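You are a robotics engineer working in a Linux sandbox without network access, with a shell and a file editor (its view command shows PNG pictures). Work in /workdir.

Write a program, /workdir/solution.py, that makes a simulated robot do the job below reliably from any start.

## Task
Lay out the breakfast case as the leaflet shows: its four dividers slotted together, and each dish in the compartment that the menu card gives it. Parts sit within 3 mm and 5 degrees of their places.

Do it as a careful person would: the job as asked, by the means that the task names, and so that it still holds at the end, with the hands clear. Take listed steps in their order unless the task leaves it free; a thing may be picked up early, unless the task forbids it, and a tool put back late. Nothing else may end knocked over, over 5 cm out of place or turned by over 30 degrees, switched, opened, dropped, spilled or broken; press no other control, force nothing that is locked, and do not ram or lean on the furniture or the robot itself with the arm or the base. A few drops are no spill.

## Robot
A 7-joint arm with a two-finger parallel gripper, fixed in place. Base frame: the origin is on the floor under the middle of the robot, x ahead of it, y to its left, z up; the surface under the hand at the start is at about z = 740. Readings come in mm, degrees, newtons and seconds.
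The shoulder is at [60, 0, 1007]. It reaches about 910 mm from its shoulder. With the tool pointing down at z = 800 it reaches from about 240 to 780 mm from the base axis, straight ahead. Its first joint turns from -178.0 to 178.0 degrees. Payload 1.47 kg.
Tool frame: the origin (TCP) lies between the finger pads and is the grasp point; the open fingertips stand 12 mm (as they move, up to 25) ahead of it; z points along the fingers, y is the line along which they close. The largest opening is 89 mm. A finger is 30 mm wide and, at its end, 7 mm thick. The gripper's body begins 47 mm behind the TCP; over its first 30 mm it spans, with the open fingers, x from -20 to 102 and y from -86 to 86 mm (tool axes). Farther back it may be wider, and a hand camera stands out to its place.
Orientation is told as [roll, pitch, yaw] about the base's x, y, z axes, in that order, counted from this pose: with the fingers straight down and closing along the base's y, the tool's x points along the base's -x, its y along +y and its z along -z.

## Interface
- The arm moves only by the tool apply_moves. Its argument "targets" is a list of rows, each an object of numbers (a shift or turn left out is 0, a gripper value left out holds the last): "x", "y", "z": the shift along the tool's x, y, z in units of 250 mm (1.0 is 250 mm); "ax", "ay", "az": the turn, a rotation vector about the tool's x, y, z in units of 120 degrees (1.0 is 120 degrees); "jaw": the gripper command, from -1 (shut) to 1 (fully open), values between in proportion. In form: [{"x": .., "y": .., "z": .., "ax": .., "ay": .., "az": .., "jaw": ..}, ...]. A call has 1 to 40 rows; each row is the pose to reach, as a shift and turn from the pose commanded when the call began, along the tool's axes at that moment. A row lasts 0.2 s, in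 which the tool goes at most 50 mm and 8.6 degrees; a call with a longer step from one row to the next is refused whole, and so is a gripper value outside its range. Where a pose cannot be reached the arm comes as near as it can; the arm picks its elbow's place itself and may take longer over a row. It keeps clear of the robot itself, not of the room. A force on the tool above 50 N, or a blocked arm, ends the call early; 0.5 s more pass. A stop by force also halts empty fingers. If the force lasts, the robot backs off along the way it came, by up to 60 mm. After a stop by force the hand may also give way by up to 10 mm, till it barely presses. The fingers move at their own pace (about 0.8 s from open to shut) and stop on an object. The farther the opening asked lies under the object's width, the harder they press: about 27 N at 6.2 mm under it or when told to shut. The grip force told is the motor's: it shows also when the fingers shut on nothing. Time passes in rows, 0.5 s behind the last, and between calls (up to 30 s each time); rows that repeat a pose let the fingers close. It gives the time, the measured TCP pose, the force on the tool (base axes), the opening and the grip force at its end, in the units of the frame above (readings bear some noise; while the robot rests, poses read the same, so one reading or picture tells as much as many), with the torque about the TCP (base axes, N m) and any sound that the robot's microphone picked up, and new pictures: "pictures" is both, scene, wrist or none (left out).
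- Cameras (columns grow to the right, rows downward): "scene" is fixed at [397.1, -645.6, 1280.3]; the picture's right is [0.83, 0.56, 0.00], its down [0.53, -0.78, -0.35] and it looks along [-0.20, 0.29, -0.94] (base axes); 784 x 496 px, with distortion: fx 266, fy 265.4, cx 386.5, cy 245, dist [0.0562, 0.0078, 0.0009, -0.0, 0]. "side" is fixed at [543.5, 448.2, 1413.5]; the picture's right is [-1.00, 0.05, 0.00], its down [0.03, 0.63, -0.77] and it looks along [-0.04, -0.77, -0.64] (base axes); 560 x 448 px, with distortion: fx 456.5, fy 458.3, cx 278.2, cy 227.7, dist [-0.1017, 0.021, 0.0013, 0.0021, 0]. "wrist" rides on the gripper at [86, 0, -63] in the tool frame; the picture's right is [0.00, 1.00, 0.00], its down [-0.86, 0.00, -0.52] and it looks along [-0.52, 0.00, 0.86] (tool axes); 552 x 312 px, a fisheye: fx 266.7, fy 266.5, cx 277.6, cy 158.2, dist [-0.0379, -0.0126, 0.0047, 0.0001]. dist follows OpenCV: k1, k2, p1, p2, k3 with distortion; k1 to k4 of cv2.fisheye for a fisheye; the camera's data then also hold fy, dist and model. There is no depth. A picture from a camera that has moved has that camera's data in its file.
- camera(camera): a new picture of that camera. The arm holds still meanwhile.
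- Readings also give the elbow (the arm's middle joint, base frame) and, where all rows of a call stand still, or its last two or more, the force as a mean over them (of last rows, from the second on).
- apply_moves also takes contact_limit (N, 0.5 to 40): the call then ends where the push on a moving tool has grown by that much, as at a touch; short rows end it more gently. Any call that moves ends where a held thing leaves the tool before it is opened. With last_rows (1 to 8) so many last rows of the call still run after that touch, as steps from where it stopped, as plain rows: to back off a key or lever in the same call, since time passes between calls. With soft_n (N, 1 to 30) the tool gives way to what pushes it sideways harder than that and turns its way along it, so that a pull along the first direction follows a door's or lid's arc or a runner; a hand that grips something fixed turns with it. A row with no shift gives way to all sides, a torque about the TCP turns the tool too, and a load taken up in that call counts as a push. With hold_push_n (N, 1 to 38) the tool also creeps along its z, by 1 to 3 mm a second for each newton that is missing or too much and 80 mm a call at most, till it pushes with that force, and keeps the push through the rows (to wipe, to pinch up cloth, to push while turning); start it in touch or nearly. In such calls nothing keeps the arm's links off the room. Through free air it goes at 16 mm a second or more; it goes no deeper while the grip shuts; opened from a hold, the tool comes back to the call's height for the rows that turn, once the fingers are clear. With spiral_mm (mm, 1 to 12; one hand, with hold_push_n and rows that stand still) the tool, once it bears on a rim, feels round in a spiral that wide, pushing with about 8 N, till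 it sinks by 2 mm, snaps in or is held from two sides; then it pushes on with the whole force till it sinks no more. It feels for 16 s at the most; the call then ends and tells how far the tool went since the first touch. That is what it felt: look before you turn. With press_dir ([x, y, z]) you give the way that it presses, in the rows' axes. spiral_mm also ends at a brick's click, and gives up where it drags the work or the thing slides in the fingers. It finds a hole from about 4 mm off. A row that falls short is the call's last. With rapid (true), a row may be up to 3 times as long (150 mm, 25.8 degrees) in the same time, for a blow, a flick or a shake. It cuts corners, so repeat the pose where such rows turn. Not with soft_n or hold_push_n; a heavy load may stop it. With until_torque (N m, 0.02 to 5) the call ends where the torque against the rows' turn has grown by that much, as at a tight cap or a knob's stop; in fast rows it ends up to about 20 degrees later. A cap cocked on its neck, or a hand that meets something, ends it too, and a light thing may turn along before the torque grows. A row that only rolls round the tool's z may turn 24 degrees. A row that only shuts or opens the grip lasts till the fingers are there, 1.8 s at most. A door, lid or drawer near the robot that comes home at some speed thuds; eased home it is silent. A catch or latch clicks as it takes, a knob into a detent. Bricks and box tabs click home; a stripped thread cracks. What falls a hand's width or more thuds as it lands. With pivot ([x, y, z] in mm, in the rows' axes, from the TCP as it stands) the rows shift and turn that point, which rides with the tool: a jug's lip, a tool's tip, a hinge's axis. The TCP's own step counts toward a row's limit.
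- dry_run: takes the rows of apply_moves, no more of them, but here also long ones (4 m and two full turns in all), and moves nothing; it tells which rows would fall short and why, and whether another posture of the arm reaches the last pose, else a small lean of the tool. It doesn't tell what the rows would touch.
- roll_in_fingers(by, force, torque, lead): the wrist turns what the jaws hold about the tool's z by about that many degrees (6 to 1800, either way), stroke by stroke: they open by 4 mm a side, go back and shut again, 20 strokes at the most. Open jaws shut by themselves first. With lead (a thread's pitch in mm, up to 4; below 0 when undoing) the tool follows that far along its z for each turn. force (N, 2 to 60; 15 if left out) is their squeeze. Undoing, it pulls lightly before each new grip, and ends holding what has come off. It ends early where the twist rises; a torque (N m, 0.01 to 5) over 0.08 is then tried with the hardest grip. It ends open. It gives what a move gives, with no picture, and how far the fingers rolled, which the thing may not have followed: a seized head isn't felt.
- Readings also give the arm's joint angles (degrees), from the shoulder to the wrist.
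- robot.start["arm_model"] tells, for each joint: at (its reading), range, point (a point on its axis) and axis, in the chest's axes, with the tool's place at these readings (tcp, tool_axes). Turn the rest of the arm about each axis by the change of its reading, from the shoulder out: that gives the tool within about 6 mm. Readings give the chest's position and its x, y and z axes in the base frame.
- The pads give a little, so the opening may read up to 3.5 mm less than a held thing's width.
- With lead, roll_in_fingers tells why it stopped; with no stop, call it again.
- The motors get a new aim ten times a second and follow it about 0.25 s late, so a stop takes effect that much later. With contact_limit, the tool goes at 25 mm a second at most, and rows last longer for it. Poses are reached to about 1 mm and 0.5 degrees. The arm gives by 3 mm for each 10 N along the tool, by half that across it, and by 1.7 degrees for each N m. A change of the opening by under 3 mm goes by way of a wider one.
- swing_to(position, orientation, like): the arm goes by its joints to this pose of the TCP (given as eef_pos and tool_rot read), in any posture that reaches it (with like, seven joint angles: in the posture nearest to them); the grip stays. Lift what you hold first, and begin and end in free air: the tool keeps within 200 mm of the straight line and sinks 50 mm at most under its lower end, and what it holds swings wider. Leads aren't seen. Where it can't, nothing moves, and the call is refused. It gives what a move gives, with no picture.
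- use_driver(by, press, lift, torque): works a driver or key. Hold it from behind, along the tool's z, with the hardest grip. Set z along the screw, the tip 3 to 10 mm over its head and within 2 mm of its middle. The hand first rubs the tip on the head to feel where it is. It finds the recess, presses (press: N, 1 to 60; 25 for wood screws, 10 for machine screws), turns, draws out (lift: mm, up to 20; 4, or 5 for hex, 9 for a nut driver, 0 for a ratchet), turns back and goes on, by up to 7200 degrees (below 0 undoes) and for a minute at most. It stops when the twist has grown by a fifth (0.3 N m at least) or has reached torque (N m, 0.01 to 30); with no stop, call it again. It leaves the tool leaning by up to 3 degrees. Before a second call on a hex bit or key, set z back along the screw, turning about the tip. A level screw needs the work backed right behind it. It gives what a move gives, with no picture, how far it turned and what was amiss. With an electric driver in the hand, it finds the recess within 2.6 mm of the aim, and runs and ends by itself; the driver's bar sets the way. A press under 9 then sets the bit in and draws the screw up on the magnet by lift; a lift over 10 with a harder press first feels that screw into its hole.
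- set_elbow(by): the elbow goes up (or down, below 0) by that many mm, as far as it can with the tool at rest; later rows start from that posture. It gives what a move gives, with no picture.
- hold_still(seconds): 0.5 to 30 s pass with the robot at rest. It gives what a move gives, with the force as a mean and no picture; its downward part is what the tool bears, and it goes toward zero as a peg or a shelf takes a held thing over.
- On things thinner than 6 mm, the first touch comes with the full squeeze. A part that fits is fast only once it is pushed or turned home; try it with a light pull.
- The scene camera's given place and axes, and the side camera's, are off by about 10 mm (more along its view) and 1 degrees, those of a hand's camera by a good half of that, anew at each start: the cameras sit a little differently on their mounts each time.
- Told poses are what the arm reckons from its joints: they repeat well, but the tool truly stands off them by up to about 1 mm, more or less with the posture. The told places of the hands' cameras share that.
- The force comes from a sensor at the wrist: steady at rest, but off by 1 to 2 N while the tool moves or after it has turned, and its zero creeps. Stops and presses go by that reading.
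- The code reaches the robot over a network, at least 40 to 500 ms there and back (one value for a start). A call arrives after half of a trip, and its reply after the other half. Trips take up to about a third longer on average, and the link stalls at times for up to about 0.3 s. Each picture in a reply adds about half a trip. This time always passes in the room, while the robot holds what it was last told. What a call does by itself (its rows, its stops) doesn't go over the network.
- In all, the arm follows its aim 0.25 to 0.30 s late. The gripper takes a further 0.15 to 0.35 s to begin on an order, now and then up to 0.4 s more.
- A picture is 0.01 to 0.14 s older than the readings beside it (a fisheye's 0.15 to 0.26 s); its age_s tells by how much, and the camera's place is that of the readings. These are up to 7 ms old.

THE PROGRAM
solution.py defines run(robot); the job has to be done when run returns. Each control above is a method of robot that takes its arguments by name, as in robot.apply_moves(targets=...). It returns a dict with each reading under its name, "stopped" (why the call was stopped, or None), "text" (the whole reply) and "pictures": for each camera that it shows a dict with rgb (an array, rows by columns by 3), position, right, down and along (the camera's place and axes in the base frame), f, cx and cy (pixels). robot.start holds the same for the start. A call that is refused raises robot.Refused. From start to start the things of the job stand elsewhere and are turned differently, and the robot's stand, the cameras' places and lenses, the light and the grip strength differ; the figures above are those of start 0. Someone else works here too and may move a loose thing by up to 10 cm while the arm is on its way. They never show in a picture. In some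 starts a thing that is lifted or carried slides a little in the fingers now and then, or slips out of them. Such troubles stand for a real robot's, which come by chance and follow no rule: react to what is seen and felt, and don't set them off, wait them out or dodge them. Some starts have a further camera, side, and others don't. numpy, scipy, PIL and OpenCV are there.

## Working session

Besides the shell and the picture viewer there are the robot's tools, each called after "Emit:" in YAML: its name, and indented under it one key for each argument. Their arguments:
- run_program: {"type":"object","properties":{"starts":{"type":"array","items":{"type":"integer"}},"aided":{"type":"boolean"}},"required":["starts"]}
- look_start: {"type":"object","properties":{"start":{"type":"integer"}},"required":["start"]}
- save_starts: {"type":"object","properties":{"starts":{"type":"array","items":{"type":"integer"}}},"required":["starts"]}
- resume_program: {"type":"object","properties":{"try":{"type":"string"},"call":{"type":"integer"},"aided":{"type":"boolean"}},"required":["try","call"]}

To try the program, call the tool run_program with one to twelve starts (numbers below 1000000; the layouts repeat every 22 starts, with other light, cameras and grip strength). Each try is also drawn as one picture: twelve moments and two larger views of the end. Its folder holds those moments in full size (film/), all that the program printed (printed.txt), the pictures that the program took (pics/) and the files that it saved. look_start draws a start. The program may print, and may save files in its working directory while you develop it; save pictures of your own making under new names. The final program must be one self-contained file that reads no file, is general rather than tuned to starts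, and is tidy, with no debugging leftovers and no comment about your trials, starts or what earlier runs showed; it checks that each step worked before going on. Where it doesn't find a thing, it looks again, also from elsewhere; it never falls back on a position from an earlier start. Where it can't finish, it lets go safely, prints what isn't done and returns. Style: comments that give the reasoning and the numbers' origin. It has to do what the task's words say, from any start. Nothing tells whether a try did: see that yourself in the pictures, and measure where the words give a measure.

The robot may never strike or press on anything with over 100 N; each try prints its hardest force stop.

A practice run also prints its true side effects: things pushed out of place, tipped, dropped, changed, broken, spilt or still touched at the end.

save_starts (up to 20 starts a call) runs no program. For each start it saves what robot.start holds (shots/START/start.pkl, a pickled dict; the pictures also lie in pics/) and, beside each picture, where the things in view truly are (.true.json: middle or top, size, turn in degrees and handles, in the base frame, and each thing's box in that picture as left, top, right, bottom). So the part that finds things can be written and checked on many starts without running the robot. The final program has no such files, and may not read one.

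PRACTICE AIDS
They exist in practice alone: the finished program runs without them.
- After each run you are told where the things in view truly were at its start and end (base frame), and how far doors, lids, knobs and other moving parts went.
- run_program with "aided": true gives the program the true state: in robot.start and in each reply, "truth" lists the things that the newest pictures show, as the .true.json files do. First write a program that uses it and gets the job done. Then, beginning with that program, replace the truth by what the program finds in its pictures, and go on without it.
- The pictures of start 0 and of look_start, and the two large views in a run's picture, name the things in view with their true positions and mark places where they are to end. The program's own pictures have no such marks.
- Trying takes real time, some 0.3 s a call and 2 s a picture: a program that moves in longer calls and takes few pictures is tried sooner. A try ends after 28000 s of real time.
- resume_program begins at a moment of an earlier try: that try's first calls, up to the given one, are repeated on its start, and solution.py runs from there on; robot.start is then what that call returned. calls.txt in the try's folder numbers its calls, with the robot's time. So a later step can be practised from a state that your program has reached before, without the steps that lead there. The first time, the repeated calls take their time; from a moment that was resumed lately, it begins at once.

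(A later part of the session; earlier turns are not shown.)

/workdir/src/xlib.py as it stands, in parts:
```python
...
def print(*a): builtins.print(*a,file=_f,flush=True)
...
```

```bash
cd /workdir && sed -n 1260,1640p solution.py
```

```text
    def put_away(self, colour, grip, hold, opening):
        """Pinches a stray divider and stands it in the holder, which squares it up."""
        before, (_, home) = grip @ shift(z=-35), self.best_slot(hold)
        self.bench.hover(before, opening)
        self.arm.go(shift(z=30) @ before, 20)
        if self.arm.feel(before, 5, 5):
            raise Trouble("the fingers met something")
        self.close_on(colour, grip, inv(hold), DIVIDER[colour][1])
        # It may hang askew: a touch on the holder beside the slot tells how low it has to go.
        beside = min((shift(*aside * self.bench.holder[:3, 1]) @ home for aside in (-12, 12)), key=reach)
        self.bench.hover(beside, self.arm.opening)
        self.arm.go(shift(z=35) @ beside, 15)
        self.arm.feel(shift(z=-5) @ beside, 3, 3)
        self.lower(at_height(home, self.arm.pose[2, 3] - FLOOR), 14, [(0, 2), (0, -2), (0, 4), (0, -4)], 3)

    def edge_costs(self, flat):
        """What each of the grips across a flat divider costs."""
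        costs = awkwardness(shift(z=15) @ flat @ EDGE_HOLDS, WIDE_OPENING, self.solids())
        costs[~reachable(shift(z=42) @ flat @ EDGE_HOLDS) | (costs > 140)] = np.inf
        return costs + abs(EDGE_HOLDS[:, 0, 3]) / 4

    def prop_up(self, flat, face, colour):
        """Grips a flat divider by its edges and lays it across a corner of the case's rim.

        Its top edge then faces the corner, from where the hand can come in low. If the wrist
        cannot turn that far at once, it goes by way of a corner that allows a grip either way round.
        """
        _, thick, height = DIVIDER[colour]
        plans = []
        for side, skew in itertools.product(grid([-1, 1], [-1, 1]), (0, -15, 15, -30, 30)):
            corner = (self.bench.case @ shift(*side * (CASE[:2] / 2 - 26), (CASE[2] + thick) / 2)
                      @ turn(z=heading(side) - heading(face[2]) + skew))
            costs = self.edge_costs(corner) + abs(skew) / 3
            costs += min((plan[0] for plan in self.pinches(corner @ inv(face), colour)),
                         default=300 + costs.reshape(-1, 2).min(0).sum())
            plans += [(cost, hold, corner) for cost, hold in zip(costs + self.edge_costs(flat), EDGE_HOLDS)]
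        hold, corner = cheapest(plans)
        self.bench.hover(flat @ hold, WIDE_OPENING)
        self.arm.go(shift(z=42) @ flat @ hold, 20)
        self.close_on(colour, flat @ hold, inv(face @ hold), height, 9)
        self.bench.put(corner @ hold, WIDE_OPENING)

    def slide_free(self, flat, colour):
        """Draws a flat divider to where it can be gripped, with the shut fingers on top of it."""
        length, thick, height = DIVIDER[colour]
        outline, solids = rectangle(length - 6, height - 6, thick, 20).points, self.solids()
        slides = [slide for slide in grid(range(-75, 76, 25), range(-66, 67, 22), [0])
                  if clearance(flat @ frame(np.linspace(0, slide, 8)[1:]), outline, solids).min() > 0]
        slide, = cheapest((self.edge_costs(flat @ shift(*slide)).min() + norm(slide), flat[:3, :3] @ slide)
                          for slide in slides)
        # A pitched hand bears on the corner of its fingertips, 15 mm from their middle.
        touches = np.concatenate([all_round(flat, 30) @ pinch(0, thick / 2, 0, pitch) @ shift(min(pitch, 15))
                                  for pitch in (0, 20, 40)])
        costs = sum(awkwardness(shift(*end + 35 * UP) @ touches, 0, solids) for end in (0, slide))
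        touch, = cheapest(zip(costs + tilt(touches @ DOWN), touches))
        self.bench.hover(touch, 0)
        self.arm.go(shift(z=35) @ touch, 20)
        self.arm.feel(shift(z=-6) @ touch, 3, 3)
        self.arm.go(shift(*slide - UP) @ self.arm.pose, 4)        # 1 mm deeper keeps up a push of 3 N

    def lift_flat(self, divider, colour):
        """Brings a flat divider one move nearer to where it can be pinched."""
        face = turn(x=-90 * np.sign(divider[2, 1]))               # from the divider to its upper face
        along, across = divider[:3, 0], unit(np.cross(UP, divider[:3, 0]))
        flat = frame(place(divider), np.column_stack([along, across, np.cross(along, across)]))
        if self.edge_costs(flat).min() < np.inf:
            self.prop_up(flat, face, colour)
        else:
            self.slide_free(flat, colour)

    def find_again(self, colour, near):
        """Looks round the place, then round the case and the holder.

        A clear view of a divider scores over .54. A fainter one is followed up, and is believed
        if it shows in the same place again.
        """
        for near in (near, self.bench.case, self.bench.holder):
            for _ in range(3):
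                divider, score = find_fallen_divider(self.bench.look_round(near), near, colour, self.bars())
                if score > (.42 if apart(divider, near) < 6 else .54):
                    return divider
                if score < .35:
                    break
                near = divider
        raise Trouble("it was not found")

    def recover(self, colour, seat):
        """Brings a lost divider back into the holder; True if it has fallen into its seat."""
        near = self.arm.pose
        self.count()
        for _ in range(TRIES):
            if len(self.bench.filled) + len(self.seated) >= len(SLOTS):
                return False
            divider = self.find_again(colour, near)
            ends = divider @ BOTH_WAYS @ shift(90)
            if apart(ends, self.bench.case @ seat @ shift(90)).min() < 4 and tilt(divider) < 10:
                return True
            if plans := list(self.pinches(divider, colour)):
                self.put_away(colour, *cheapest(plans))
                near = self.arm.pose
                self.count()
            else:
                self.lift_flat(divider, colour)
                near = self.arm.pose
        raise Trouble("it could not be brought back into the holder")


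class Dishes:
    """Takes the dishes from the table to their compartments."""

    def __init__(self, bench):
        self.bench, self.arm, self.things = bench, bench.arm, bench.things

    def cell(self, colour):
        """Where the menu card has this dish."""
        row, column = divmod(self.bench.menu.index(colour), 3)
        return self.bench.case @ shift(*CELL * [column - 1, 1 - row], FLOOR + (DISH[2] - CASE[2]) / 2)

    def in_case(self, dish):
        return gap(place(at_height(dish, TABLE))[None], *self.things["case"])[0] < 10

    def surroundings(self, colour, dish):
        """How far the fingers open round a dish there, and what they have to keep off."""
        if self.in_case(dish):
            return CELL_OPENING, self.bench.obstacles(colour, "case")
        return DISH_OPENING, self.bench.obstacles(colour)

    def in_place(self, colour):
        return apart(self.things[colour][0], self.cell(colour)) < TOLERANCE

    def outline(self, views, dish):
        return trace(views, dish, RIM_EDGES if self.in_case(dish) else DISH_EDGES, [2, 2, 0, 0, 0, 0])

    def spot(self, views, colour, near, radius):
        """Notes where an upright dish stands, if it is within this radius."""
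        probes = dish_probes(colour)[:-1 if self.in_case(near) else None]
        seeds = seeds_around(place(near), radius, 6, near[2, 3])
        dish, score = find(views, seeds, probes, [3, 3, 0, 0, 0, 0])
        dish, contrast = self.outline(views, dish)
        if min(score, contrast) < .5:
            raise Trouble("it is not where it was")
        self.things[colour] = dish, DISH
        return dish

    def best_grip(self, colour, dish, pitch):
        grips = dish_grips(dish, pitch)
        costs = awkwardness(grips, *self.surroundings(colour, dish))
        costs[~reachable(shift(z=CRUISE - grips[0, 2, 3]) @ grips)] = np.inf
        return costs.min(), grips[costs.argmin()]

    def plans(self, colour):
        """Grips for a dish. It is set down with the same pitch, which keeps it level."""
        for pitch in (0, 10, 20, 30, 40):
            cost, grip = self.best_grip(colour, self.things[colour][0], pitch)
            cost += self.best_grip(colour, self.cell(colour), pitch)[0]
            yield cost + pitch, grip
            if cost < 30:
                return

    def close_on(self, dish, width):
        held = inv(self.arm.pose) @ dish
        self.arm.grip(width, apply(held, circle(DISH[0] / 2, -DISH[2] / 2, 8)))
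        self.things.pop("unseen", None)
        return held

    def take(self, colour):
        """Grips a dish once it is seen to stand still; gives its pose in the hand."""
        for _ in range(TRIES):
            aim, (grip,) = self.things[colour][0], cheapest(self.plans(colour))
            self.bench.hover(grip, self.surroundings(colour, aim)[0])
            self.arm.go(shift(z=36) @ grip, 20)
            dish = self.spot([self.arm.look()], colour, aim, 130)     # it may have been moved by 100
            if apart(dish, aim) > 8:
                continue
            grip = shift(*place(dish) - place(aim)) @ grip
            self.arm.go(shift(z=24) @ grip)
            if self.arm.feel(grip, 4, 5):
                # Something is under one of the fingers: the next grip keeps off both places.
                self.things["unseen"] = grip @ shift(z=10), np.array([50.0, 110, 20])
                continue
            seen, contrast = self.outline([self.arm.look()], dish)
            if contrast > .5 and apart(seen, dish) < 3.5:
                return self.close_on(frame(place(dish)) @ turn(z=heading(grip[:3, 0])), DISH[0])
        raise Trouble("it did not come between the fingers")

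    def set_down(self, colour, held):
        """Measures the held dish and the case in one picture, and lowers it to the floor of its cell."""
        goal, = cheapest([self.best_grip(colour, self.cell(colour), coordinates(self.arm.pose)[5])])
        self.bench.travel(overhead(goal))
        view = self.arm.look()
        self.bench.follow_case(view)
        held = inv(view.tool) @ trace([view], view.tool @ held, DISH_EDGES, [.7, .3, 2.5, 0, .7, 0])[0]
        foot = shift(z=-DISH[2] / 2)
        goal = shift(*place(self.cell(colour) @ foot) - place(goal @ held @ foot)) @ goal
        self.arm.go(at_height(goal, CRUISE - 5))
        self.arm.go(shift(z=34) @ goal, 15)
        if not self.arm.feel(shift(z=-8) @ goal, 3, 3) or self.arm.pose[2, 3] - goal[2, 3] > 8:
            raise Trouble("it did not reach the case's floor")
        self.arm.release(CELL_OPENING)

    def lay(self, again, colour):
        """Puts a dish in its place and looks whether it stands there."""
        if again:
            self.recover(colour)
        if not self.in_place(colour):
            self.set_down(colour, self.take(colour))
            self.arm.go(shift(z=45) @ self.arm.pose, 15)
            view = self.arm.look()
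            self.bench.follow_case(view)
            self.spot([view], colour, self.cell(colour), 12)
        if not self.in_place(colour):
            raise Trouble("it is off its place")

    def inspect(self):
        """The dishes that are not in their places."""
        views = self.bench.look_round(self.bench.case)
        with suppress(Trouble):
            self.bench.follow_case(*views)
        astray = list(FOOD)
        for colour in FOOD:
            with suppress(Trouble):
                self.spot(views, colour, self.cell(colour), 12)
                if self.in_place(colour):
                    astray.remove(colour)
        return astray

    # A dish that has fallen ------------------------------------------------------------------

    def look_for(self, views, colour, near, radius):
        """The likeliest pose of a lost dish, and its score; the other dishes are noted anew."""
        spots = seeds_around(place(near), radius, 10, TABLE + np.array([23, 33, 55, 72]))
        for other in FOOD.keys() - {colour}:
            if apart(self.things[other][0], near) < radius:
                with suppress(Trouble):
                    self.spot(views, other, self.things[other][0], 60)
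            spots = spots[apart(spots, self.things[other][0]) > 40]
        # The boards' paper and the robot's base could pass for a white dish.
        spots = spots[(reach(spots) > NEAREST) & (clearance(spots, MIDDLE, self.bench.boards()) > 10)]
        sheets = [(pose @ shift(z=size[2] / 2), size * [1, 1, 0]) for pose, size in self.bench.boards()]
        views = [View(view.picture, view.tool, view.opening, self.arm.mount, sheets) for view in views]
        return find_fallen_dish(views, spots, colour)

    def find_again(self, colour, near):
        """Looks round the place, then all over the table, and follows the dish till it lies still.

        A clear view of a dish scores over .48; a fainter one has to show in the same place twice.
        """
        for widely in range(1 + len(SURVEYS)):
            if widely:
                self.bench.survey()
                near, _ = self.look_for(self.bench.views, colour, near, 500)
            for _ in range(TRIES):
                views = self.bench.look_round(near)
                dish, score = self.look_for(views, colour, near, 250)
                if score < .42:
                    break
                standing = score > .48 and tilt(dish) < 10 and apart(at_height(near, dish[2, 3]), dish) < 80
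                if standing or apart(dish, near) < 3:
                    self.things[colour] = dish, DISH
                    return views, dish
                near = dish
        raise Trouble("it was not found at rest")

    def free_places(self, colour):
        """Places on the table at an easy reach, the roomiest first."""
        ground = np.unique((self.bench.ground / 25).round() * [25, 25, 0], axis=0)
        spots = frame(ground + (TABLE + DISH[2] / 2) * UP)
        room = clearance(spots, MIDDLE, self.bench.obstacles(colour))
        order = np.argsort(abs(reach(spots) - 520) / 6 - np.minimum(room, 90))
        return spots[order[room[order] > 40][:12]]

    def turnings(self, colour, dish):
        """Grips on a fallen dish, each with its opening, a later pitch and the dish's tilt then.

        The camera and the wrist keep clear of the table from -20 to 60 degrees of pitch. A dish
        let go within 22 degrees of upright settles on its foot (it tips at 45); one that is
        upside down, or hemmed in, is first laid on its side on the free table.
        """
        widest, obstacles = self.surroundings(colour, dish)
        lowest = TABLE + 1.5 + self.in_case(dish) * (FLOOR + DIVIDER["red"][2])
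        for pitch, opening in grid(range(-20, 61, 10), {widest, CELL_OPENING}):
            grips = (all_round(dish @ shift(z=4), 20 if tilt(dish) > 165 else 90 if tilt(dish) > 75 else 180)
                     @ pinch(0, 0, DISH[0], pitch) @ shift(z=12))
            raised = max(0, lowest - apply(grips[0], hand(DISH[0]))[:, 2].min())
            grips = shift(z=raised) @ grips
            for cost, grip in zip(awkwardness(grips, opening, obstacles), grips):
                for later in range(-20, 61, 5) if cost < 150 else ():
                    lean = tilt(pose_at(0, 0, 0, pitch=later) @ inv(grip) @ dish)
                    outcome = lean ** 2 / 4 if lean < 22 else 300 + (lean - LYING) ** 2
                    effort = (abs(pitch - 10) + abs(later - 10)) / 2
                    risk = 3 * raised ** 2 + 4 * (widest - opening)
                    yield cost + outcome + effort + risk, grip, opening, later, lean

    def resting_place(self, colour, dish, grip, pitch, lean):
        """Where the hand can let go of a dish so that it stands, or can be stood up next."""
        held = inv(grip) @ dish
        for spot in self.free_places(colour):
            goals = np.array([pose_at(azimuth(spot), 0, 0, twist, pitch=pitch)
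                              for twist in range(-120, 121, 20)])
            goals = frame(place(spot) + 4 * UP - place(goals @ held)) @ goals
            costs = awkwardness(goals, DISH_OPENING, self.bench.obstacles(colour))
            for goal in goals[[k for k in np.argsort(costs) if costs[k] < 40]]:
                lying = all_round(goal @ held, 360)[0] @ turn(y=LYING)
                if reachable(way(overhead(grip), at_height(goal, CRUISE), 30)).all() and (
                        lean < 22 or any(plan[0] < 200 for plan in self.turnings(colour, lying))):
                    return goal
        return None

    def turn_up(self, colour, dish):
        """Picks up a fallen dish and sets it down more upright; gives where."""
        for _, grip, opening, *ending in sorted(self.turnings(colour, dish), key=lambda plan: plan[0])[:12]:
            goal = self.resting_place(colour, dish, grip, *ending)
            if goal is not None:
                break
        else:
            raise Trouble("the hand cannot get at it")
        self.bench.hover(grip, opening)
        self.arm.go(shift(z=50) @ grip, 20)
        if self.arm.feel(grip, 4, 5) and apart(self.arm.pose, grip) > 4:
            raise Trouble("the fingers met something")
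        by_its_ends = abs(grip[:3, 1] @ dish[:3, 2]) > .7
        held = self.close_on(dish, DISH[2] if by_its_ends else DISH[0] - 1.5)      # narrower under the rim
        self.bench.put(goal, DISH_OPENING)
        return goal @ held

    def recover(self, colour):
        """Finds a lost dish and stands it on its foot."""
        near = self.arm.pose
        for _ in range(TRIES):
            views, dish = self.find_again(colour, near)
            if tilt(dish) < 10:
                # It stands on the table, the case's floor, the holder, the dividers or another dish.
                base = min((0, FLOOR, HOLDER[2], FLOOR + DIVIDER["red"][2], DISH[2], FLOOR + DISH[2]),
                           key=lambda base: abs(TABLE + base + DISH[2] / 2 - dish[2, 3]))
                self.spot(views, colour, at_height(dish, TABLE + base + DISH[2] / 2), 12)
                return
            near = self.turn_up(colour, dish)
        raise Trouble("it could not be stood up")


def attempt(bench, name, step, *arguments, again=False):
    """Tries a step until it has worked; True if it has."""
    for _ in range(TRIES):
        try:
            step(again, *arguments)
            return True
        except Trouble as trouble:
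            print(f"{name}: {trouble}")
            with suppress(Trouble):
                bench.let_go()
            again = True
    return False


def lay_out(bench):
    """Does the job as far as it can be done; gives the names of the parts that are not in place."""
    if not attempt(bench, "first look", bench.take_stock):
        return [*SEATS, "dishes"]
    dividers, dishes = Dividers(bench), Dishes(bench)
    for done, (name, seat) in enumerate(SEATS.items()):
        if not attempt(bench, name, dividers.lay, *seat):
            return [*list(SEATS)[done:], "dishes"]
    bench.things["holder"] = bench.holder, HOLDER
    for colour in (bench.menu[cell] for cell in DISH_ORDER):
        attempt(bench, f"{colour} dish", dishes.lay, colour)
    return [f"{colour} dish" for colour in dishes.inspect()
            if not attempt(bench, f"{colour} dish", dishes.lay, colour, again=True)]


def run(robot):
    bench = Bench(robot)
    try:
        undone = lay_out(bench)
    except Trouble as trouble:
        undone = [f"the last check ({trouble})"]
    with suppress(Trouble):
        bench.let_go()
    print("Not done: " + ", ".join(undone) if undone else "The breakfast case is laid out.")
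```

Emit:
run_program:
  starts: [224,225,226,227,228,229,230,231,232,233,234,235]

```text
start 224: the program ran to its end; ended at 831 s after 417 calls; force stops 0; side effects: none; picture: runs/024_start224/film.png
truly, at the start (base frame, mm): black lacquer breakfast case middle [634.0, 109.0, 755.0], turned -88.0 degrees; long red divider middle [579.0, 398.0, 761.0], turned -74.0 degrees; short black divider middle [679.0, 427.0, 761.0], turned -74.0 degrees; long red divider middle [629.0, 412.0, 761.0], turned -74.0 degrees; short black divider middle [729.0, 441.0, 761.0], turned -74.0 degrees; brown dish middle [616.0, -233.0, 762.0], turned 140.0 degrees; white dish middle [527.0, -117.0, 762.0], turned -71.0 degrees; teal dish middle [392.0, 14.0, 762.0], turned 166.0 degrees; yellow dish middle [628.0, -143.0, 762.0], turned -55.0 degrees; blue dish middle [382.0, 174.0, 762.0], turned 16.0 degrees; pink dish middle [434.0, -129.0, 762.0], turned -103.0 degrees; purple dish middle [421.0, -216.0, 762.0], turned 169.0 degrees; orange dish middle [468.0, -28.0, 762.0], turned -86.0 degrees; green dish middle [569.0, -326.0, 762.0], turned 57.0 degrees
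truly, at the end (base frame, mm): black lacquer breakfast case middle [634.0, 109.0, 755.0], turned -88.0 degrees; long red divider middle [667.0, 109.0, 761.0], turned -88.0 degrees; short black divider middle [635.0, 73.0, 761.0], turned -178.0 degrees; long red divider middle [601.0, 107.0, 761.0], turned -88.0 degrees; short black divider middle [634.0, 144.0, 761.0], turned -178.0 degrees; brown dish middle [567.0, 178.0, 770.0], turned 122.0 degrees; white dish middle [569.0, 108.0, 770.0], turned -12.0 degrees; teal dish middle [571.0, 35.0, 770.0], turned -147.0 degrees; yellow dish middle [632.0, 180.0, 770.0], turned -79.0 degrees; blue dish middle [635.0, 109.0, 770.0], turned 35.0 degrees; pink dish middle [637.0, 37.0, 770.0], turned -78.0 degrees; purple dish middle [698.0, 182.0, 770.0], turned -113.0 degrees; orange dish middle [701.0, 111.0, 770.0], turned -32.0 degrees; green dish middle [702.0, 39.0, 770.0], turned -105.0 degrees; leaflet middle [893.0, 124.0, 873.0], turned -94.0 degrees; divider holder middle [654.0, 419.0, 748.0], turned -74.0 degrees
green dish: it slipped out of the fingers
blue dish: it slipped out of the fingers
teal dish: it slipped out of the fingers
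The breakfast case is laid out.

start 225: the program ran to its end; ended at 581 s after 273 calls; force stops 0; side effects: none; picture: runs/024_start225/film.png
truly, at the start (base frame, mm): black lacquer breakfast case middle [620.0, 235.0, 755.0], turned 178.0 degrees; long red divider middle [529.0, 508.0, 761.0], turned -91.0 degrees; short black divider middle [633.0, 505.0, 761.0], turned -91.0 degrees; long red divider middle [581.0, 506.0, 761.0], turned -91.0 degrees; short black divider middle [685.0, 504.0, 761.0], turned -91.0 degrees; brown dish middle [604.0, -128.0, 762.0], turned -106.0 degrees; white dish middle [580.0, -222.0, 762.0], turned 144.0 degrees; teal dish middle [400.0, 48.0, 762.0], turned -42.0 degrees; yellow dish middle [722.0, -41.0, 762.0], turned -1.0 degrees; blue dish middle [416.0, 246.0, 762.0], turned -150.0 degrees; pink dish middle [353.0, -53.0, 762.0], turned 109.0 degrees; purple dish middle [380.0, -166.0, 762.0], turned -65.0 degrees; orange dish middle [706.0, 60.0, 762.0], turned 31.0 degrees; green dish middle [577.0, 60.0, 762.0], turned -147.0 degrees
truly, at the end (base frame, mm): black lacquer breakfast case middle [620.0, 235.0, 755.0], turned 178.0 degrees; long red divider middle [622.0, 268.0, 761.0], turned 178.0 degrees; short black divider middle [657.0, 234.0, 761.0], turned -93.0 degrees; long red divider middle [620.0, 202.0, 761.0], turned 178.0 degrees; short black divider middle [585.0, 236.0, 761.0], turned -92.0 degrees; brown dish middle [547.0, 172.0, 770.0], turned -46.0 degrees; white dish middle [619.0, 170.0, 770.0], turned -144.0 degrees; teal dish middle [690.0, 167.0, 770.0], turned 6.0 degrees; yellow dish middle [549.0, 238.0, 770.0], turned 40.0 degrees; blue dish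 middle [621.0, 235.0, 770.0], turned -138.0 degrees; pink dish middle [693.0, 232.0, 770.0], turned 175.0 degrees; purple dish middle [551.0, 304.0, 770.0], turned -5.0 degrees; orange dish middle [623.0, 301.0, 770.0], turned 55.0 degrees; green dish middle [696.0, 298.0, 770.0], turned -129.0 degrees; leaflet middle [872.0, 230.0, 873.0], turned -90.0 degrees; divider holder middle [607.0, 506.0, 748.0], turned -91.0 degrees
The breakfast case is laid out.

start 226: the program ran to its end; ended at 450 s after 264 calls; force stops 0; side effects: none; picture: runs/024_start226/film.png
truly, at the start (base frame, mm): black lacquer breakfast case middle [441.0, 127.0, 755.0], turned -82.0 degrees; long red divider middle [519.0, 468.0, 761.0], turned -115.0 degrees; short black divider middle [613.0, 423.0, 761.0], turned -115.0 degrees; long red divider middle [566.0, 445.0, 761.0], turned -115.0 degrees; short black divider middle [660.0, 400.0, 761.0], turned -115.0 degrees; brown dish middle [566.0, -151.0, 762.0], turned -141.0 degrees; white dish middle [592.0, -243.0, 762.0], turned 117.0 degrees; teal dish middle [695.0, 152.0, 762.0], turned 113.0 degrees; yellow dish middle [705.0, -151.0, 762.0], turned 27.0 degrees; blue dish middle [698.0, 253.0, 762.0], turned -54.0 degrees; pink dish middle [496.0, -302.0, 762.0], turned -40.0 degrees; purple dish middle [345.0, -58.0, 762.0], turned 165.0 degrees; orange dish middle [689.0, 62.0, 762.0], turned 26.0 degrees; green dish middle [634.0, -56.0, 762.0], turned 63.0 degrees
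truly, at the end (base frame, mm): black lacquer breakfast case middle [441.0, 127.0, 755.0], turned -82.0 degrees; long red divider middle [474.0, 132.0, 761.0], turned -82.0 degrees; short black divider middle [447.0, 91.0, 761.0], turned -171.0 degrees; long red divider middle [409.0, 122.0, 761.0], turned -82.0 degrees; short black divider middle [436.0, 162.0, 761.0], turned -172.0 degrees; brown dish middle [367.0, 188.0, 770.0], turned -75.0 degrees; white dish middle [377.0, 118.0, 770.0], turned -171.0 degrees; teal dish middle [387.0, 47.0, 770.0], turned 107.0 degrees; yellow dish middle [431.0, 199.0, 770.0], turned 87.0 degrees; blue dish middle [442.0, 128.0, 770.0], turned -32.0 degrees; pink dish middle [453.0, 56.0, 770.0], turned 2.0 degrees; purple dish middle [496.0, 208.0, 770.0], turned -129.0 degrees; orange dish middle [507.0, 137.0, 770.0], turned 74.0 degrees; green dish middle [517.0, 66.0, 770.0], turned 75.0 degrees; divider holder middle [589.0, 434.0, 748.0], turned -115.0 degrees
The breakfast case is laid out.

start 227: the program ran to its end; ended at 611 s after 293 calls; force stops 0; side effects: none; picture: runs/024_start227/film.png
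truly, at the start (base frame, mm): black lacquer breakfast case middle [612.0, 241.0, 755.0], turned -86.0 degrees; long red divider middle [510.0, 547.0, 761.0], turned -115.0 degrees; short black divider middle [604.0, 503.0, 761.0], turned -115.0 degrees; long red divider middle [557.0, 525.0, 761.0], turned -115.0 degrees; short black divider middle [651.0, 481.0, 761.0], turned -115.0 degrees; brown dish middle [301.0, 2.0, 762.0], turned -8.0 degrees; white dish middle [710.0, 8.0, 762.0], turned 140.0 degrees; teal dish middle [416.0, 67.0, 762.0], turned -65.0 degrees; yellow dish middle [713.0, -98.0, 762.0], turned -111.0 degrees; blue dish middle [562.0, 63.0, 762.0], turned 55.0 degrees; pink dish middle [450.0, 181.0, 762.0], turned 149.0 degrees; purple dish middle [439.0, -28.0, 762.0], turned 96.0 degrees; orange dish middle [663.0, -255.0, 762.0], turned -63.0 degrees; green dish middle [565.0, -137.0, 762.0], turned -116.0 degrees
truly, at the end (base frame, mm): black lacquer breakfast case middle [612.0, 241.0, 755.0], turned -86.0 degrees; long red divider middle [645.0, 243.0, 761.0], turned -86.0 degrees; short black divider middle [615.0, 205.0, 761.0], turned -176.0 degrees; long red divider middle [579.0, 239.0, 761.0], turned -86.0 degrees; short black divider middle [610.0, 276.0, 761.0], turned -176.0 degrees; brown dish middle [542.0, 309.0, 770.0], turned 34.0 degrees; white dish middle [547.0, 236.0, 770.0], turned 104.0 degrees; teal dish middle [552.0, 166.0, 770.0], turned -59.0 degrees; yellow dish middle [608.0, 312.0, 770.0], turned -141.0 degrees; blue dish middle [612.0, 240.0, 770.0], turned 13.0 degrees; pink dish middle [618.0, 169.0, 770.0], turned 143.0 degrees; purple dish middle [674.0, 317.0, 770.0], turned 150.0 degrees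; orange dish middle [679.0, 245.0, 770.0], turned 10.0 degrees; green dish middle [684.0, 173.0, 770.0], turned -80.0 degrees; leaflet middle [916.0, 281.0, 873.0], turned -92.0 degrees; divider holder middle [580.0, 514.0, 748.0], turned -115.0 degrees
back long divider: it slipped out of the fingers
The breakfast case is laid out.

start 228: the program ran to its end; ended at 505 s after 267 calls; force stops 0; side effects: none; picture: runs/024_start228/film.png
truly, at the start (base frame, mm): black lacquer breakfast case middle [505.0, 65.0, 755.0], turned 93.0 degrees; long red divider middle [571.0, 323.0, 761.0], turned -85.0 degrees; short black divider middle [675.0, 332.0, 761.0], turned -85.0 degrees; long red divider middle [623.0, 328.0, 761.0], turned -85.0 degrees; short black divider middle [726.0, 336.0, 761.0], turned -85.0 degrees; brown dish middle [590.0, -223.0, 762.0], turned -85.0 degrees; white dish middle [709.0, -215.0, 762.0], turned -121.0 degrees; teal dish middle [414.0, 303.0, 762.0], turned -155.0 degrees; yellow dish middle [527.0, -364.0, 762.0], turned -107.0 degrees; blue dish middle [786.0, -15.0, 762.0], turned 86.0 degrees; pink dish middle [676.0, -322.0, 762.0], turned -156.0 degrees; purple dish middle [490.0, -162.0, 762.0], turned -11.0 degrees; orange dish middle [685.0, 4.0, 762.0], turned 38.0 degrees; green dish middle [610.0, -104.0, 762.0], turned 23.0 degrees
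truly, at the end (base frame, mm): black lacquer breakfast case middle [505.0, 65.0, 755.0], turned 93.0 degrees; long red divider middle [538.0, 67.0, 761.0], turned -87.0 degrees; short black divider middle [507.0, 29.0, 761.0], turned -177.0 degrees; long red divider middle [472.0, 63.0, 761.0], turned -87.0 degrees; short black divider middle [503.0, 101.0, 761.0], turned -176.0 degrees; brown dish middle [435.0, 133.0, 770.0], turned -97.0 degrees; white dish middle [440.0, 61.0, 770.0], turned -138.0 degrees; teal dish middle [444.0, -11.0, 770.0], turned 163.0 degrees; yellow dish middle [501.0, 138.0, 770.0], turned -29.0 degrees; blue dish middle [505.0, 66.0, 770.0], turned 134.0 degrees; pink dish middle [509.0, -6.0, 770.0], turned -125.0 degrees; purple dish middle [567.0, 141.0, 770.0], turned 55.0 degrees; orange dish middle [571.0, 70.0, 770.0], turned 86.0 degrees; green dish middle [575.0, -3.0, 770.0], turned 35.0 degrees; divider holder middle [649.0, 330.0, 748.0], turned -85.0 degrees
The breakfast case is laid out.

start 229: the program ran to its end; ended at 543 s after 295 calls; force stops 0; side effects: none; picture: runs/024_start229/film.png
truly, at the start (base frame, mm): black lacquer breakfast case middle [572.0, -394.0, 755.0], turned -137.0 degrees; long red divider middle [736.0, -133.0, 761.0], turned -167.0 degrees; short black divider middle [759.0, -235.0, 761.0], turned -167.0 degrees; long red divider middle [747.0, -184.0, 761.0], turned -167.0 degrees; short black divider middle [771.0, -285.0, 761.0], turned -167.0 degrees; brown dish middle [147.0, -457.0, 762.0], turned -177.0 degrees; white dish middle [229.0, -326.0, 762.0], turned 53.0 degrees; teal dish middle [444.0, -632.0, 762.0], turned 142.0 degrees; yellow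 dish middle [339.0, -679.0, 762.0], turned 53.0 degrees; blue dish middle [373.0, -462.0, 762.0], turned -70.0 degrees; pink dish middle [336.0, -536.0, 762.0], turned 135.0 degrees; purple dish middle [191.0, -549.0, 762.0], turned 110.0 degrees; orange dish middle [433.0, -301.0, 762.0], turned 127.0 degrees; green dish middle [230.0, -638.0, 762.0], turned -68.0 degrees
truly, at the end (base frame, mm): black lacquer breakfast case middle [572.0, -394.0, 755.0], turned -137.0 degrees; long red divider middle [594.0, -418.0, 761.0], turned -137.0 degrees; short black divider middle [546.0, -419.0, 761.0], turned 133.0 degrees; long red divider middle [550.0, -370.0, 761.0], turned -137.0 degrees; short black divider middle [598.0, -369.0, 761.0], turned 133.0 degrees; brown dish middle [581.0, -297.0, 770.0], turned -177.0 degrees; white dish middle [529.0, -346.0, 770.0], turned 107.0 degrees; teal dish middle [474.0, -395.0, 770.0], turned 160.0 degrees; yellow dish middle [625.0, -345.0, 770.0], turned 107.0 degrees; blue dish middle [572.0, -394.0, 770.0], turned -100.0 degrees; pink dish middle [520.0, -443.0, 770.0], turned 154.0 degrees; purple dish middle [669.0, -394.0, 770.0], turned -172.0 degrees; orange dish middle [617.0, -443.0, 770.0], turned 163.0 degrees; green dish middle [564.0, -491.0, 770.0], turned -32.0 degrees; divider holder middle [753.0, -209.0, 748.0], turned -167.0 degrees; leaflet middle [774.0, -531.0, 873.0], turned -135.0 degrees
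The breakfast case is laid out.

start 230: the program ran to its end; ended at 481 s after 271 calls; force stops 0; side effects: none; picture: runs/024_start230/film.png
truly, at the start (base frame, mm): black lacquer breakfast case middle [626.0, 84.0, 755.0], turned -82.0 degrees; long red divider middle [447.0, 367.0, 761.0], turned -91.0 degrees; short black divider middle [551.0, 366.0, 761.0], turned -91.0 degrees; long red divider middle [499.0, 367.0, 761.0], turned -91.0 degrees; short black divider middle [603.0, 366.0, 761.0], turned -91.0 degrees; brown dish middle [608.0, -270.0, 762.0], turned -92.0 degrees; white dish middle [688.0, -396.0, 762.0], turned 3.0 degrees; teal dish middle [388.0, -40.0, 762.0], turned 28.0 degrees; yellow dish middle [594.0, -405.0, 762.0], turned -175.0 degrees; blue dish middle [448.0, -138.0, 762.0], turned -152.0 degrees; pink dish middle [533.0, -215.0, 762.0], turned -161.0 degrees; purple dish middle [509.0, -297.0, 762.0], turned -164.0 degrees; orange dish middle [607.0, -119.0, 762.0], turned 29.0 degrees; green dish middle [722.0, -130.0, 762.0], turned 47.0 degrees
truly, at the end (base frame, mm): black lacquer breakfast case middle [626.0, 84.0, 755.0], turned -82.0 degrees; long red divider middle [659.0, 88.0, 761.0], turned -82.0 degrees; short black divider middle [631.0, 49.0, 761.0], turned -173.0 degrees; long red divider middle [594.0, 80.0, 761.0], turned -82.0 degrees; short black divider middle [622.0, 120.0, 761.0], turned -172.0 degrees; brown dish middle [551.0, 147.0, 770.0], turned -98.0 degrees; white dish middle [561.0, 75.0, 770.0], turned -178.0 degrees; teal dish middle [570.0, 4.0, 770.0], turned 34.0 degrees; yellow dish middle [617.0, 155.0, 770.0], turned -91.0 degrees; blue dish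 middle [626.0, 83.0, 770.0], turned -164.0 degrees; pink dish middle [635.0, 12.0, 770.0], turned -137.0 degrees; purple dish middle [682.0, 164.0, 770.0], turned -80.0 degrees; orange dish middle [691.0, 92.0, 770.0], turned 94.0 degrees; green dish middle [700.0, 21.0, 770.0], turned 59.0 degrees; divider holder middle [525.0, 367.0, 748.0], turned -91.0 degrees; leaflet middle [866.0, 162.0, 873.0], turned -87.0 degrees
The breakfast case is laid out.

start 231: the program ran to its end; ended at 497 s after 286 calls; force stops 0; side effects: none; picture: runs/024_start231/film.png
truly, at the start (base frame, mm): black lacquer breakfast case middle [570.0, 56.0, 755.0], turned 179.0 degrees; long red divider middle [595.0, 325.0, 761.0], turned -113.0 degrees; short black divider middle [691.0, 285.0, 761.0], turned -113.0 degrees; long red divider middle [643.0, 305.0, 761.0], turned -113.0 degrees; short black divider middle [739.0, 265.0, 761.0], turned -113.0 degrees; brown dish middle [408.0, -246.0, 762.0], turned 106.0 degrees; white dish middle [709.0, -171.0, 762.0], turned -114.0 degrees; teal dish middle [502.0, -159.0, 762.0], turned -17.0 degrees; yellow dish middle [698.0, -415.0, 762.0], turned -58.0 degrees; blue dish middle [607.0, -279.0, 762.0], turned 72.0 degrees; pink dish middle [686.0, -329.0, 762.0], turned 174.0 degrees; purple dish middle [454.0, -329.0, 762.0], turned -19.0 degrees; orange dish middle [586.0, -105.0, 762.0], turned 9.0 degrees; green dish middle [625.0, -192.0, 762.0], turned -110.0 degrees
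truly, at the end (base frame, mm): black lacquer breakfast case middle [570.0, 56.0, 755.0], turned 179.0 degrees; long red divider middle [571.0, 89.0, 761.0], turned 179.0 degrees; short black divider middle [606.0, 55.0, 761.0], turned -92.0 degrees; long red divider middle [570.0, 23.0, 761.0], turned 179.0 degrees; short black divider middle [534.0, 56.0, 761.0], turned -91.0 degrees; brown dish middle [496.0, -8.0, 770.0], turned -170.0 degrees; white dish middle [568.0, -9.0, 770.0], turned -149.0 degrees; teal dish middle [641.0, -11.0, 770.0], turned -51.0 degrees; yellow dish middle [499.0, 57.0, 770.0], turned 101.0 degrees; blue dish middle [570.0, 56.0, 770.0], turned 150.0 degrees; pink dish middle [642.0, 55.0, 770.0], turned -101.0 degrees; purple dish middle [500.0, 123.0, 770.0], turned 41.0 degrees; orange dish middle [572.0, 122.0, 770.0], turned 33.0 degrees; green dish middle [643.0, 121.0, 770.0], turned -84.0 degrees; divider holder middle [667.0, 295.0, 748.0], turned -113.0 degrees; leaflet middle [914.0, 127.0, 873.0], turned -90.0 degrees
teal dish: it slipped out of the fingers
The breakfast case is laid out.

start 232: the program ran to its end; ended at 471 s after 270 calls; force stops 0; side effects: none; picture: runs/024_start232/film.png
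truly, at the start (base frame, mm): black lacquer breakfast case middle [617.0, 139.0, 755.0], turned 11.0 degrees; long red divider middle [499.0, 399.0, 761.0], turned -92.0 degrees; short black divider middle [603.0, 396.0, 761.0], turned -92.0 degrees; long red divider middle [551.0, 397.0, 761.0], turned -92.0 degrees; short black divider middle [655.0, 394.0, 761.0], turned -92.0 degrees; brown dish middle [581.0, -186.0, 762.0], turned -34.0 degrees; white dish middle [696.0, -72.0, 762.0], turned 95.0 degrees; teal dish middle [406.0, 189.0, 762.0], turned 25.0 degrees; yellow dish middle [711.0, -201.0, 762.0], turned -98.0 degrees; blue dish middle [662.0, -311.0, 762.0], turned 69.0 degrees; pink dish middle [612.0, -81.0, 762.0], turned -132.0 degrees; purple dish middle [383.0, -156.0, 762.0], turned -63.0 degrees; orange dish middle [489.0, -48.0, 762.0], turned -176.0 degrees; green dish middle [368.0, 12.0, 762.0], turned 155.0 degrees
truly, at the end (base frame, mm): black lacquer breakfast case middle [617.0, 139.0, 755.0], turned 11.0 degrees; long red divider middle [612.0, 171.0, 761.0], turned -169.0 degrees; short black divider middle [653.0, 146.0, 761.0], turned -79.0 degrees; long red divider middle [624.0, 107.0, 761.0], turned -169.0 degrees; short black divider middle [582.0, 132.0, 761.0], turned -79.0 degrees; brown dish middle [559.0, 62.0, 770.0], turned -58.0 degrees; white dish middle [629.0, 75.0, 770.0], turned 59.0 degrees; teal dish middle [701.0, 88.0, 770.0], turned -47.0 degrees; yellow dish middle [548.0, 126.0, 770.0], turned -20.0 degrees; blue dish middle [617.0, 140.0, 770.0], turned 159.0 degrees; pink dish middle [689.0, 152.0, 770.0], turned -60.0 degrees; purple dish middle [535.0, 190.0, 770.0], turned -15.0 degrees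; orange dish middle [605.0, 204.0, 770.0], turned -152.0 degrees; green dish middle [676.0, 217.0, 770.0], turned 173.0 degrees; divider holder middle [577.0, 396.0, 748.0], turned -92.0 degrees; leaflet middle [883.0, 179.0, 873.0], turned -92.0 degrees
The breakfast case is laid out.

start 233: the program ran to its end; ended at 576 s after 290 calls; force stops 0; side effects: none; picture: runs/024_start233/film.png
truly, at the start (base frame, mm): black lacquer breakfast case middle [622.0, 131.0, 755.0], turned 95.0 degrees; long red divider middle [439.0, 361.0, 761.0], turned -90.0 degrees; short black divider middle [543.0, 361.0, 761.0], turned -90.0 degrees; long red divider middle [491.0, 361.0, 761.0], turned -90.0 degrees; short black divider middle [595.0, 362.0, 761.0], turned -90.0 degrees; brown dish middle [513.0, -291.0, 762.0], turned -54.0 degrees; white dish middle [662.0, -265.0, 762.0], turned 25.0 degrees; teal dish middle [508.0, -46.0, 762.0], turned -17.0 degrees; yellow dish middle [352.0, -189.0, 762.0], turned 172.0 degrees; blue dish middle [590.0, -58.0, 762.0], turned 70.0 degrees; pink dish middle [593.0, -159.0, 762.0], turned -177.0 degrees; purple dish middle [360.0, -96.0, 762.0], turned 161.0 degrees; orange dish middle [684.0, -79.0, 762.0], turned 166.0 degrees; green dish middle [410.0, 96.0, 762.0], turned 118.0 degrees; divider holder middle [517.0, 361.0, 748.0], turned -90.0 degrees
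truly, at the end (base frame, mm): black lacquer breakfast case middle [622.0, 131.0, 755.0], turned 95.0 degrees; long red divider middle [655.0, 134.0, 761.0], turned -85.0 degrees; short black divider middle [625.0, 96.0, 761.0], turned -175.0 degrees; long red divider middle [589.0, 129.0, 761.0], turned -85.0 degrees; short black divider middle [619.0, 167.0, 761.0], turned -175.0 degrees; brown dish middle [551.0, 198.0, 770.0], turned -61.0 degrees; white dish middle [557.0, 126.0, 770.0], turned 91.0 degrees; teal dish middle [562.0, 55.0, 770.0], turned -5.0 degrees; yellow dish middle [617.0, 203.0, 770.0], turned 167.0 degrees; blue dish middle [621.0, 131.0, 770.0], turned 40.0 degrees; pink dish middle [628.0, 60.0, 770.0], turned -153.0 degrees; purple dish middle [682.0, 209.0, 770.0], turned -133.0 degrees; orange dish middle [688.0, 137.0, 770.0], turned -140.0 degrees; green dish middle [694.0, 65.0, 770.0], turned 106.0 degrees; divider holder middle [517.0, 361.0, 748.0], turned -90.0 degrees; leaflet middle [890.0, 167.0, 873.0], turned -94.0 degrees
left short divider: it slipped out of the fingers
The breakfast case is laid out.

start 234: the program ran to its end; ended at 655 s after 350 calls; force stops 0; side effects: none; picture: runs/024_start234/film.png
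truly, at the start (base frame, mm): black lacquer breakfast case middle [628.0, 119.0, 755.0], turned -1.0 degrees; long red divider middle [480.0, 382.0, 761.0], turned -67.0 degrees; short black divider middle [576.0, 421.0, 761.0], turned -67.0 degrees; long red divider middle [528.0, 402.0, 761.0], turned -67.0 degrees; short black divider middle [624.0, 441.0, 761.0], turned -67.0 degrees; brown dish middle [636.0, -92.0, 762.0], turned -76.0 degrees; white dish middle [404.0, -280.0, 762.0], turned -173.0 degrees; teal dish middle [718.0, -157.0, 762.0], turned -173.0 degrees; yellow dish middle [296.0, -94.0, 762.0], turned 162.0 degrees; blue dish middle [395.0, -99.0, 762.0], turned -68.0 degrees; pink dish middle [486.0, -64.0, 762.0], turned -30.0 degrees; purple dish middle [548.0, -212.0, 762.0], turned 122.0 degrees; orange dish middle [428.0, 118.0, 762.0], turned 43.0 degrees; green dish middle [680.0, -279.0, 762.0], turned 12.0 degrees; menu card middle [873.0, -240.0, 834.0], turned -121.0 degrees
truly, at the end (base frame, mm): black lacquer breakfast case middle [628.0, 119.0, 755.0], turned -1.0 degrees; long red divider middle [629.0, 152.0, 761.0], turned 179.0 degrees; short black divider middle [664.0, 118.0, 761.0], turned -92.0 degrees; long red divider middle [627.0, 86.0, 761.0], turned 178.0 degrees; short black divider middle [592.0, 119.0, 761.0], turned -92.0 degrees; brown dish middle [554.0, 56.0, 770.0], turned -15.0 degrees; white dish middle [625.0, 54.0, 770.0], turned 175.0 degrees; teal dish middle [698.0, 53.0, 770.0], turned -107.0 degrees; yellow dish middle [556.0, 122.0, 770.0], turned -125.0 degrees; blue dish middle [628.0, 119.0, 770.0], turned -2.0 degrees; pink dish middle [699.0, 118.0, 770.0], turned 29.0 degrees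; purple dish middle [558.0, 187.0, 770.0], turned 168.0 degrees; orange dish middle [629.0, 184.0, 770.0], turned 43.0 degrees; green dish middle [702.0, 183.0, 770.0], turned 35.0 degrees; leaflet middle [854.0, 186.0, 873.0], turned -90.0 degrees; divider holder middle [552.0, 411.0, 748.0], turned -68.0 degrees
back long divider: it slipped out of the fingers
right short divider: it slipped out of the fingers
The breakfast case is laid out.

start 235: the program ran to its end; ended at 469 s after 276 calls; force stops 0; side effects: none; picture: runs/024_start235/film.png
truly, at the start (base frame, mm): black lacquer breakfast case middle [597.0, 116.0, 755.0], turned -84.0 degrees; long red divider middle [391.0, 361.0, 761.0], turned -71.0 degrees; short black divider middle [489.0, 394.0, 761.0], turned -71.0 degrees; long red divider middle [440.0, 378.0, 761.0], turned -71.0 degrees; short black divider middle [538.0, 411.0, 761.0], turned -71.0 degrees; brown dish middle [694.0, -241.0, 762.0], turned -115.0 degrees; white dish middle [596.0, -229.0, 762.0], turned 91.0 degrees; teal dish middle [423.0, 18.0, 762.0], turned -19.0 degrees; yellow dish middle [632.0, -83.0, 762.0], turned 18.0 degrees; blue dish middle [750.0, -65.0, 762.0], turned 124.0 degrees; pink dish middle [579.0, -330.0, 762.0], turned 77.0 degrees; purple dish middle [489.0, -216.0, 762.0], turned -139.0 degrees; orange dish middle [435.0, -76.0, 762.0], turned -15.0 degrees; green dish middle [430.0, 150.0, 762.0], turned 0.0 degrees
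truly, at the end (base frame, mm): black lacquer breakfast case middle [597.0, 116.0, 755.0], turned -84.0 degrees; long red divider middle [630.0, 119.0, 761.0], turned -84.0 degrees; short black divider middle [601.0, 79.0, 761.0], turned -174.0 degrees; long red divider middle [565.0, 112.0, 761.0], turned -84.0 degrees; short black divider middle [594.0, 151.0, 761.0], turned -174.0 degrees; brown dish middle [525.0, 181.0, 770.0], turned -56.0 degrees; white dish middle [532.0, 108.0, 770.0], turned 85.0 degrees; teal dish middle [541.0, 38.0, 770.0], turned -14.0 degrees; yellow dish middle [591.0, 187.0, 770.0], turned -12.0 degrees; blue dish middle [598.0, 115.0, 770.0], turned 88.0 degrees; pink dish middle [605.0, 44.0, 770.0], turned 113.0 degrees; purple dish middle [656.0, 194.0, 770.0], turned -67.0 degrees; orange dish middle [664.0, 122.0, 770.0], turned 51.0 degrees; green dish middle [671.0, 51.0, 770.0], turned -18.0 degrees; leaflet middle [910.0, 143.0, 873.0], turned -92.0 degrees; divider holder middle [465.0, 386.0, 748.0], turned -71.0 degrees
The breakfast case is laid out.
```

```bash
cd /workdir && cat > dev/m024.py <<'EOF'
import numpy as np
# case(x,y,yaw); 4 dividers (x,y,z,yaw) red,black,red,black; dishes brown white teal yellow blue pink purple orange green
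D={
224:((634,109,-88),[(667,109,-88),(635,73,-178),(601,107,-88),(634,144,-178)],[(567,178),(569,108),(571,35),(632,180),(635,109),(637,37),(698,182),(701,111),(702,39)]),
225:((620,235,178),[(622,268,178),(657,234,-93),(620,202,178),(585,236,-92)],[(547,172),(619,170),(690,167),(549,238),(621,235),(693,232),(551,304),(623,301),(696,298)]),
226:((441,127,-82),[(474,132,-82),(447,91,-171),(409,122,-82),(436,162,-172)],[(367,188),(377,118),(387,47),(431,199),(442,128),(453,56),(496,208),(507,137),(517,66)]),
227:((612,241,-86),[(645,243,-86),(615,205,-176),(579,239,-86),(610,276,-176)],[(542,309),(547,236),(552,166),(608,312),(612,240),(618,169),(674,317),(679,245),(684,173)]),
228:((505,65,93),[(538,67,-87),(507,29,-177),(472,63,-87),(503,101,-176)],[(435,133),(440,61),(444,-11),(501,138),(505,66),(509,-6),(567,141),(571,70),(575,-3)]),
229:((572,-394,-137),[(594,-418,-137),(546,-419,133),(550,-370,-137),(598,-369,133)],[(581,-297),(529,-346),(474,-395),(625,-345),(572,-394),(520,-443),(669,-394),(617,-443),(564,-491)]),
230:((626,84,-82),[(659,88,-82),(631,49,-173),(594,80,-82),(622,120,-172)],[(551,147),(561,75),(570,4),(617,155),(626,83),(635,12),(682,164),(691,92),(700,21)]),
231:((570,56,179),[(571,89,179),(606,55,-92),(570,23,179),(534,56,-91)],[(496,-8),(568,-9),(641,-11),(499,57),(570,56),(642,55),(500,123),(572,122),(643,121)]),
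232:((617,139,11),[(612,171,-169),(653,146,-79),(624,107,-169),(582,132,-79)],[(559,62),(629,75),(701,88),(548,126),(617,140),(689,152),(535,190),(605,204),(676,217)]),
233:((622,131,95),[(655,134,-85),(625,96,-175),(589,129,-85),(619,167,-175)],[(551,198),(557,126),(562,55),(617,203),(621,131),(628,60),(682,209),(688,137),(694,65)]),
234:((628,119,-1),[(629,152,179),(664,118,-92),(627,86,178),(592,119,-92)],[(554,56),(625,54),(698,53),(556,122),(628,119),(699,118),(558,187),(629,184),(702,183)]),
235:((597,116,-84),[(630,119,-84),(601,79,-174),(565,112,-84),(594,151,-174)],[(525,181),(532,108),(541,38),(591,187),(598,115),(605,44),(656,194),(664,122),(671,51)]),
}
for s,(c,dv,ds) in D.items():
    a=np.radians(c[2]); R=np.array([[np.cos(a),-np.sin(a)],[np.sin(a),np.cos(a)]]); o=np.array(c[:2])
    flip = R[:,1]@(o-[60,0])<0
    if flip: R=-R
    loc=lambda p:(np.array(p[:2])-o)@R
    seats=[(0,33),(36,0),(0,-33),(-36,0)]
    e1=[np.linalg.norm(loc(p)-q) for p,q in zip(dv,seats)]
    an=[abs((p[2]-c[2]-(90 if k%2 else 0)+90)%180-90) for k,p in enumerate(dv)]
    cells=[(72*(k%3-1),66*(k//3-1)) for k in range(9)]
    e2=[np.linalg.norm(loc(p)-q) for p,q in zip(ds,cells)]
    print(s,'layout',s%22,'case yaw',c[2],'flipped' if flip else 'as given','| dividers max %.1f mm %d deg | dishes max %.1f mm'%(max(e1),max(an),max(e2)))
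EOF
python3 dev/m024.py; ls runs/024_start225 runs/024_start225/film
```

```text
224 layout 4 case yaw -88 as given | dividers max 1.6 mm 0 deg | dishes max 1.6 mm
225 layout 5 case yaw 178 flipped | dividers max 1.2 mm 1 deg | dishes max 1.8 mm
226 layout 6 case yaw -82 as given | dividers max 1.0 mm 1 deg | dishes max 2.0 mm
227 layout 7 case yaw -86 as given | dividers max 1.0 mm 0 deg | dishes max 1.6 mm
228 layout 8 case yaw 93 flipped | dividers max 0.3 mm 1 deg | dishes max 1.5 mm
229 layout 9 case yaw -137 as given | dividers max 0.6 mm 0 deg | dishes max 2.0 mm
230 layout 10 case yaw -82 as given | dividers max 1.1 mm 1 deg | dishes max 1.6 mm
231 layout 11 case yaw 179 flipped | dividers max 0.6 mm 1 deg | dishes max 1.3 mm
232 layout 12 case yaw 11 as given | dividers max 1.4 mm 0 deg | dishes max 1.8 mm
233 layout 13 case yaw 95 flipped | dividers max 0.9 mm 0 deg | dishes max 1.6 mm
234 layout 14 case yaw -1 as given | dividers max 0.6 mm 1 deg | dishes max 2.1 mm
235 layout 15 case yaw -84 as given | dividers max 1.2 mm 0 deg | dishes max 2.2 mm
runs/024_start225:
calls.txt
film
film.png
pics
printed.txt
solution.py

runs/024_start225/film:
00_0s.png
01_26s.png
02_49s.png
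03_93s.png
04_118s.png
05_148s.png
06_188s.png
07_236s.png
08_296s.png
09_388s.png
10_481s.png
11_581s.png
```

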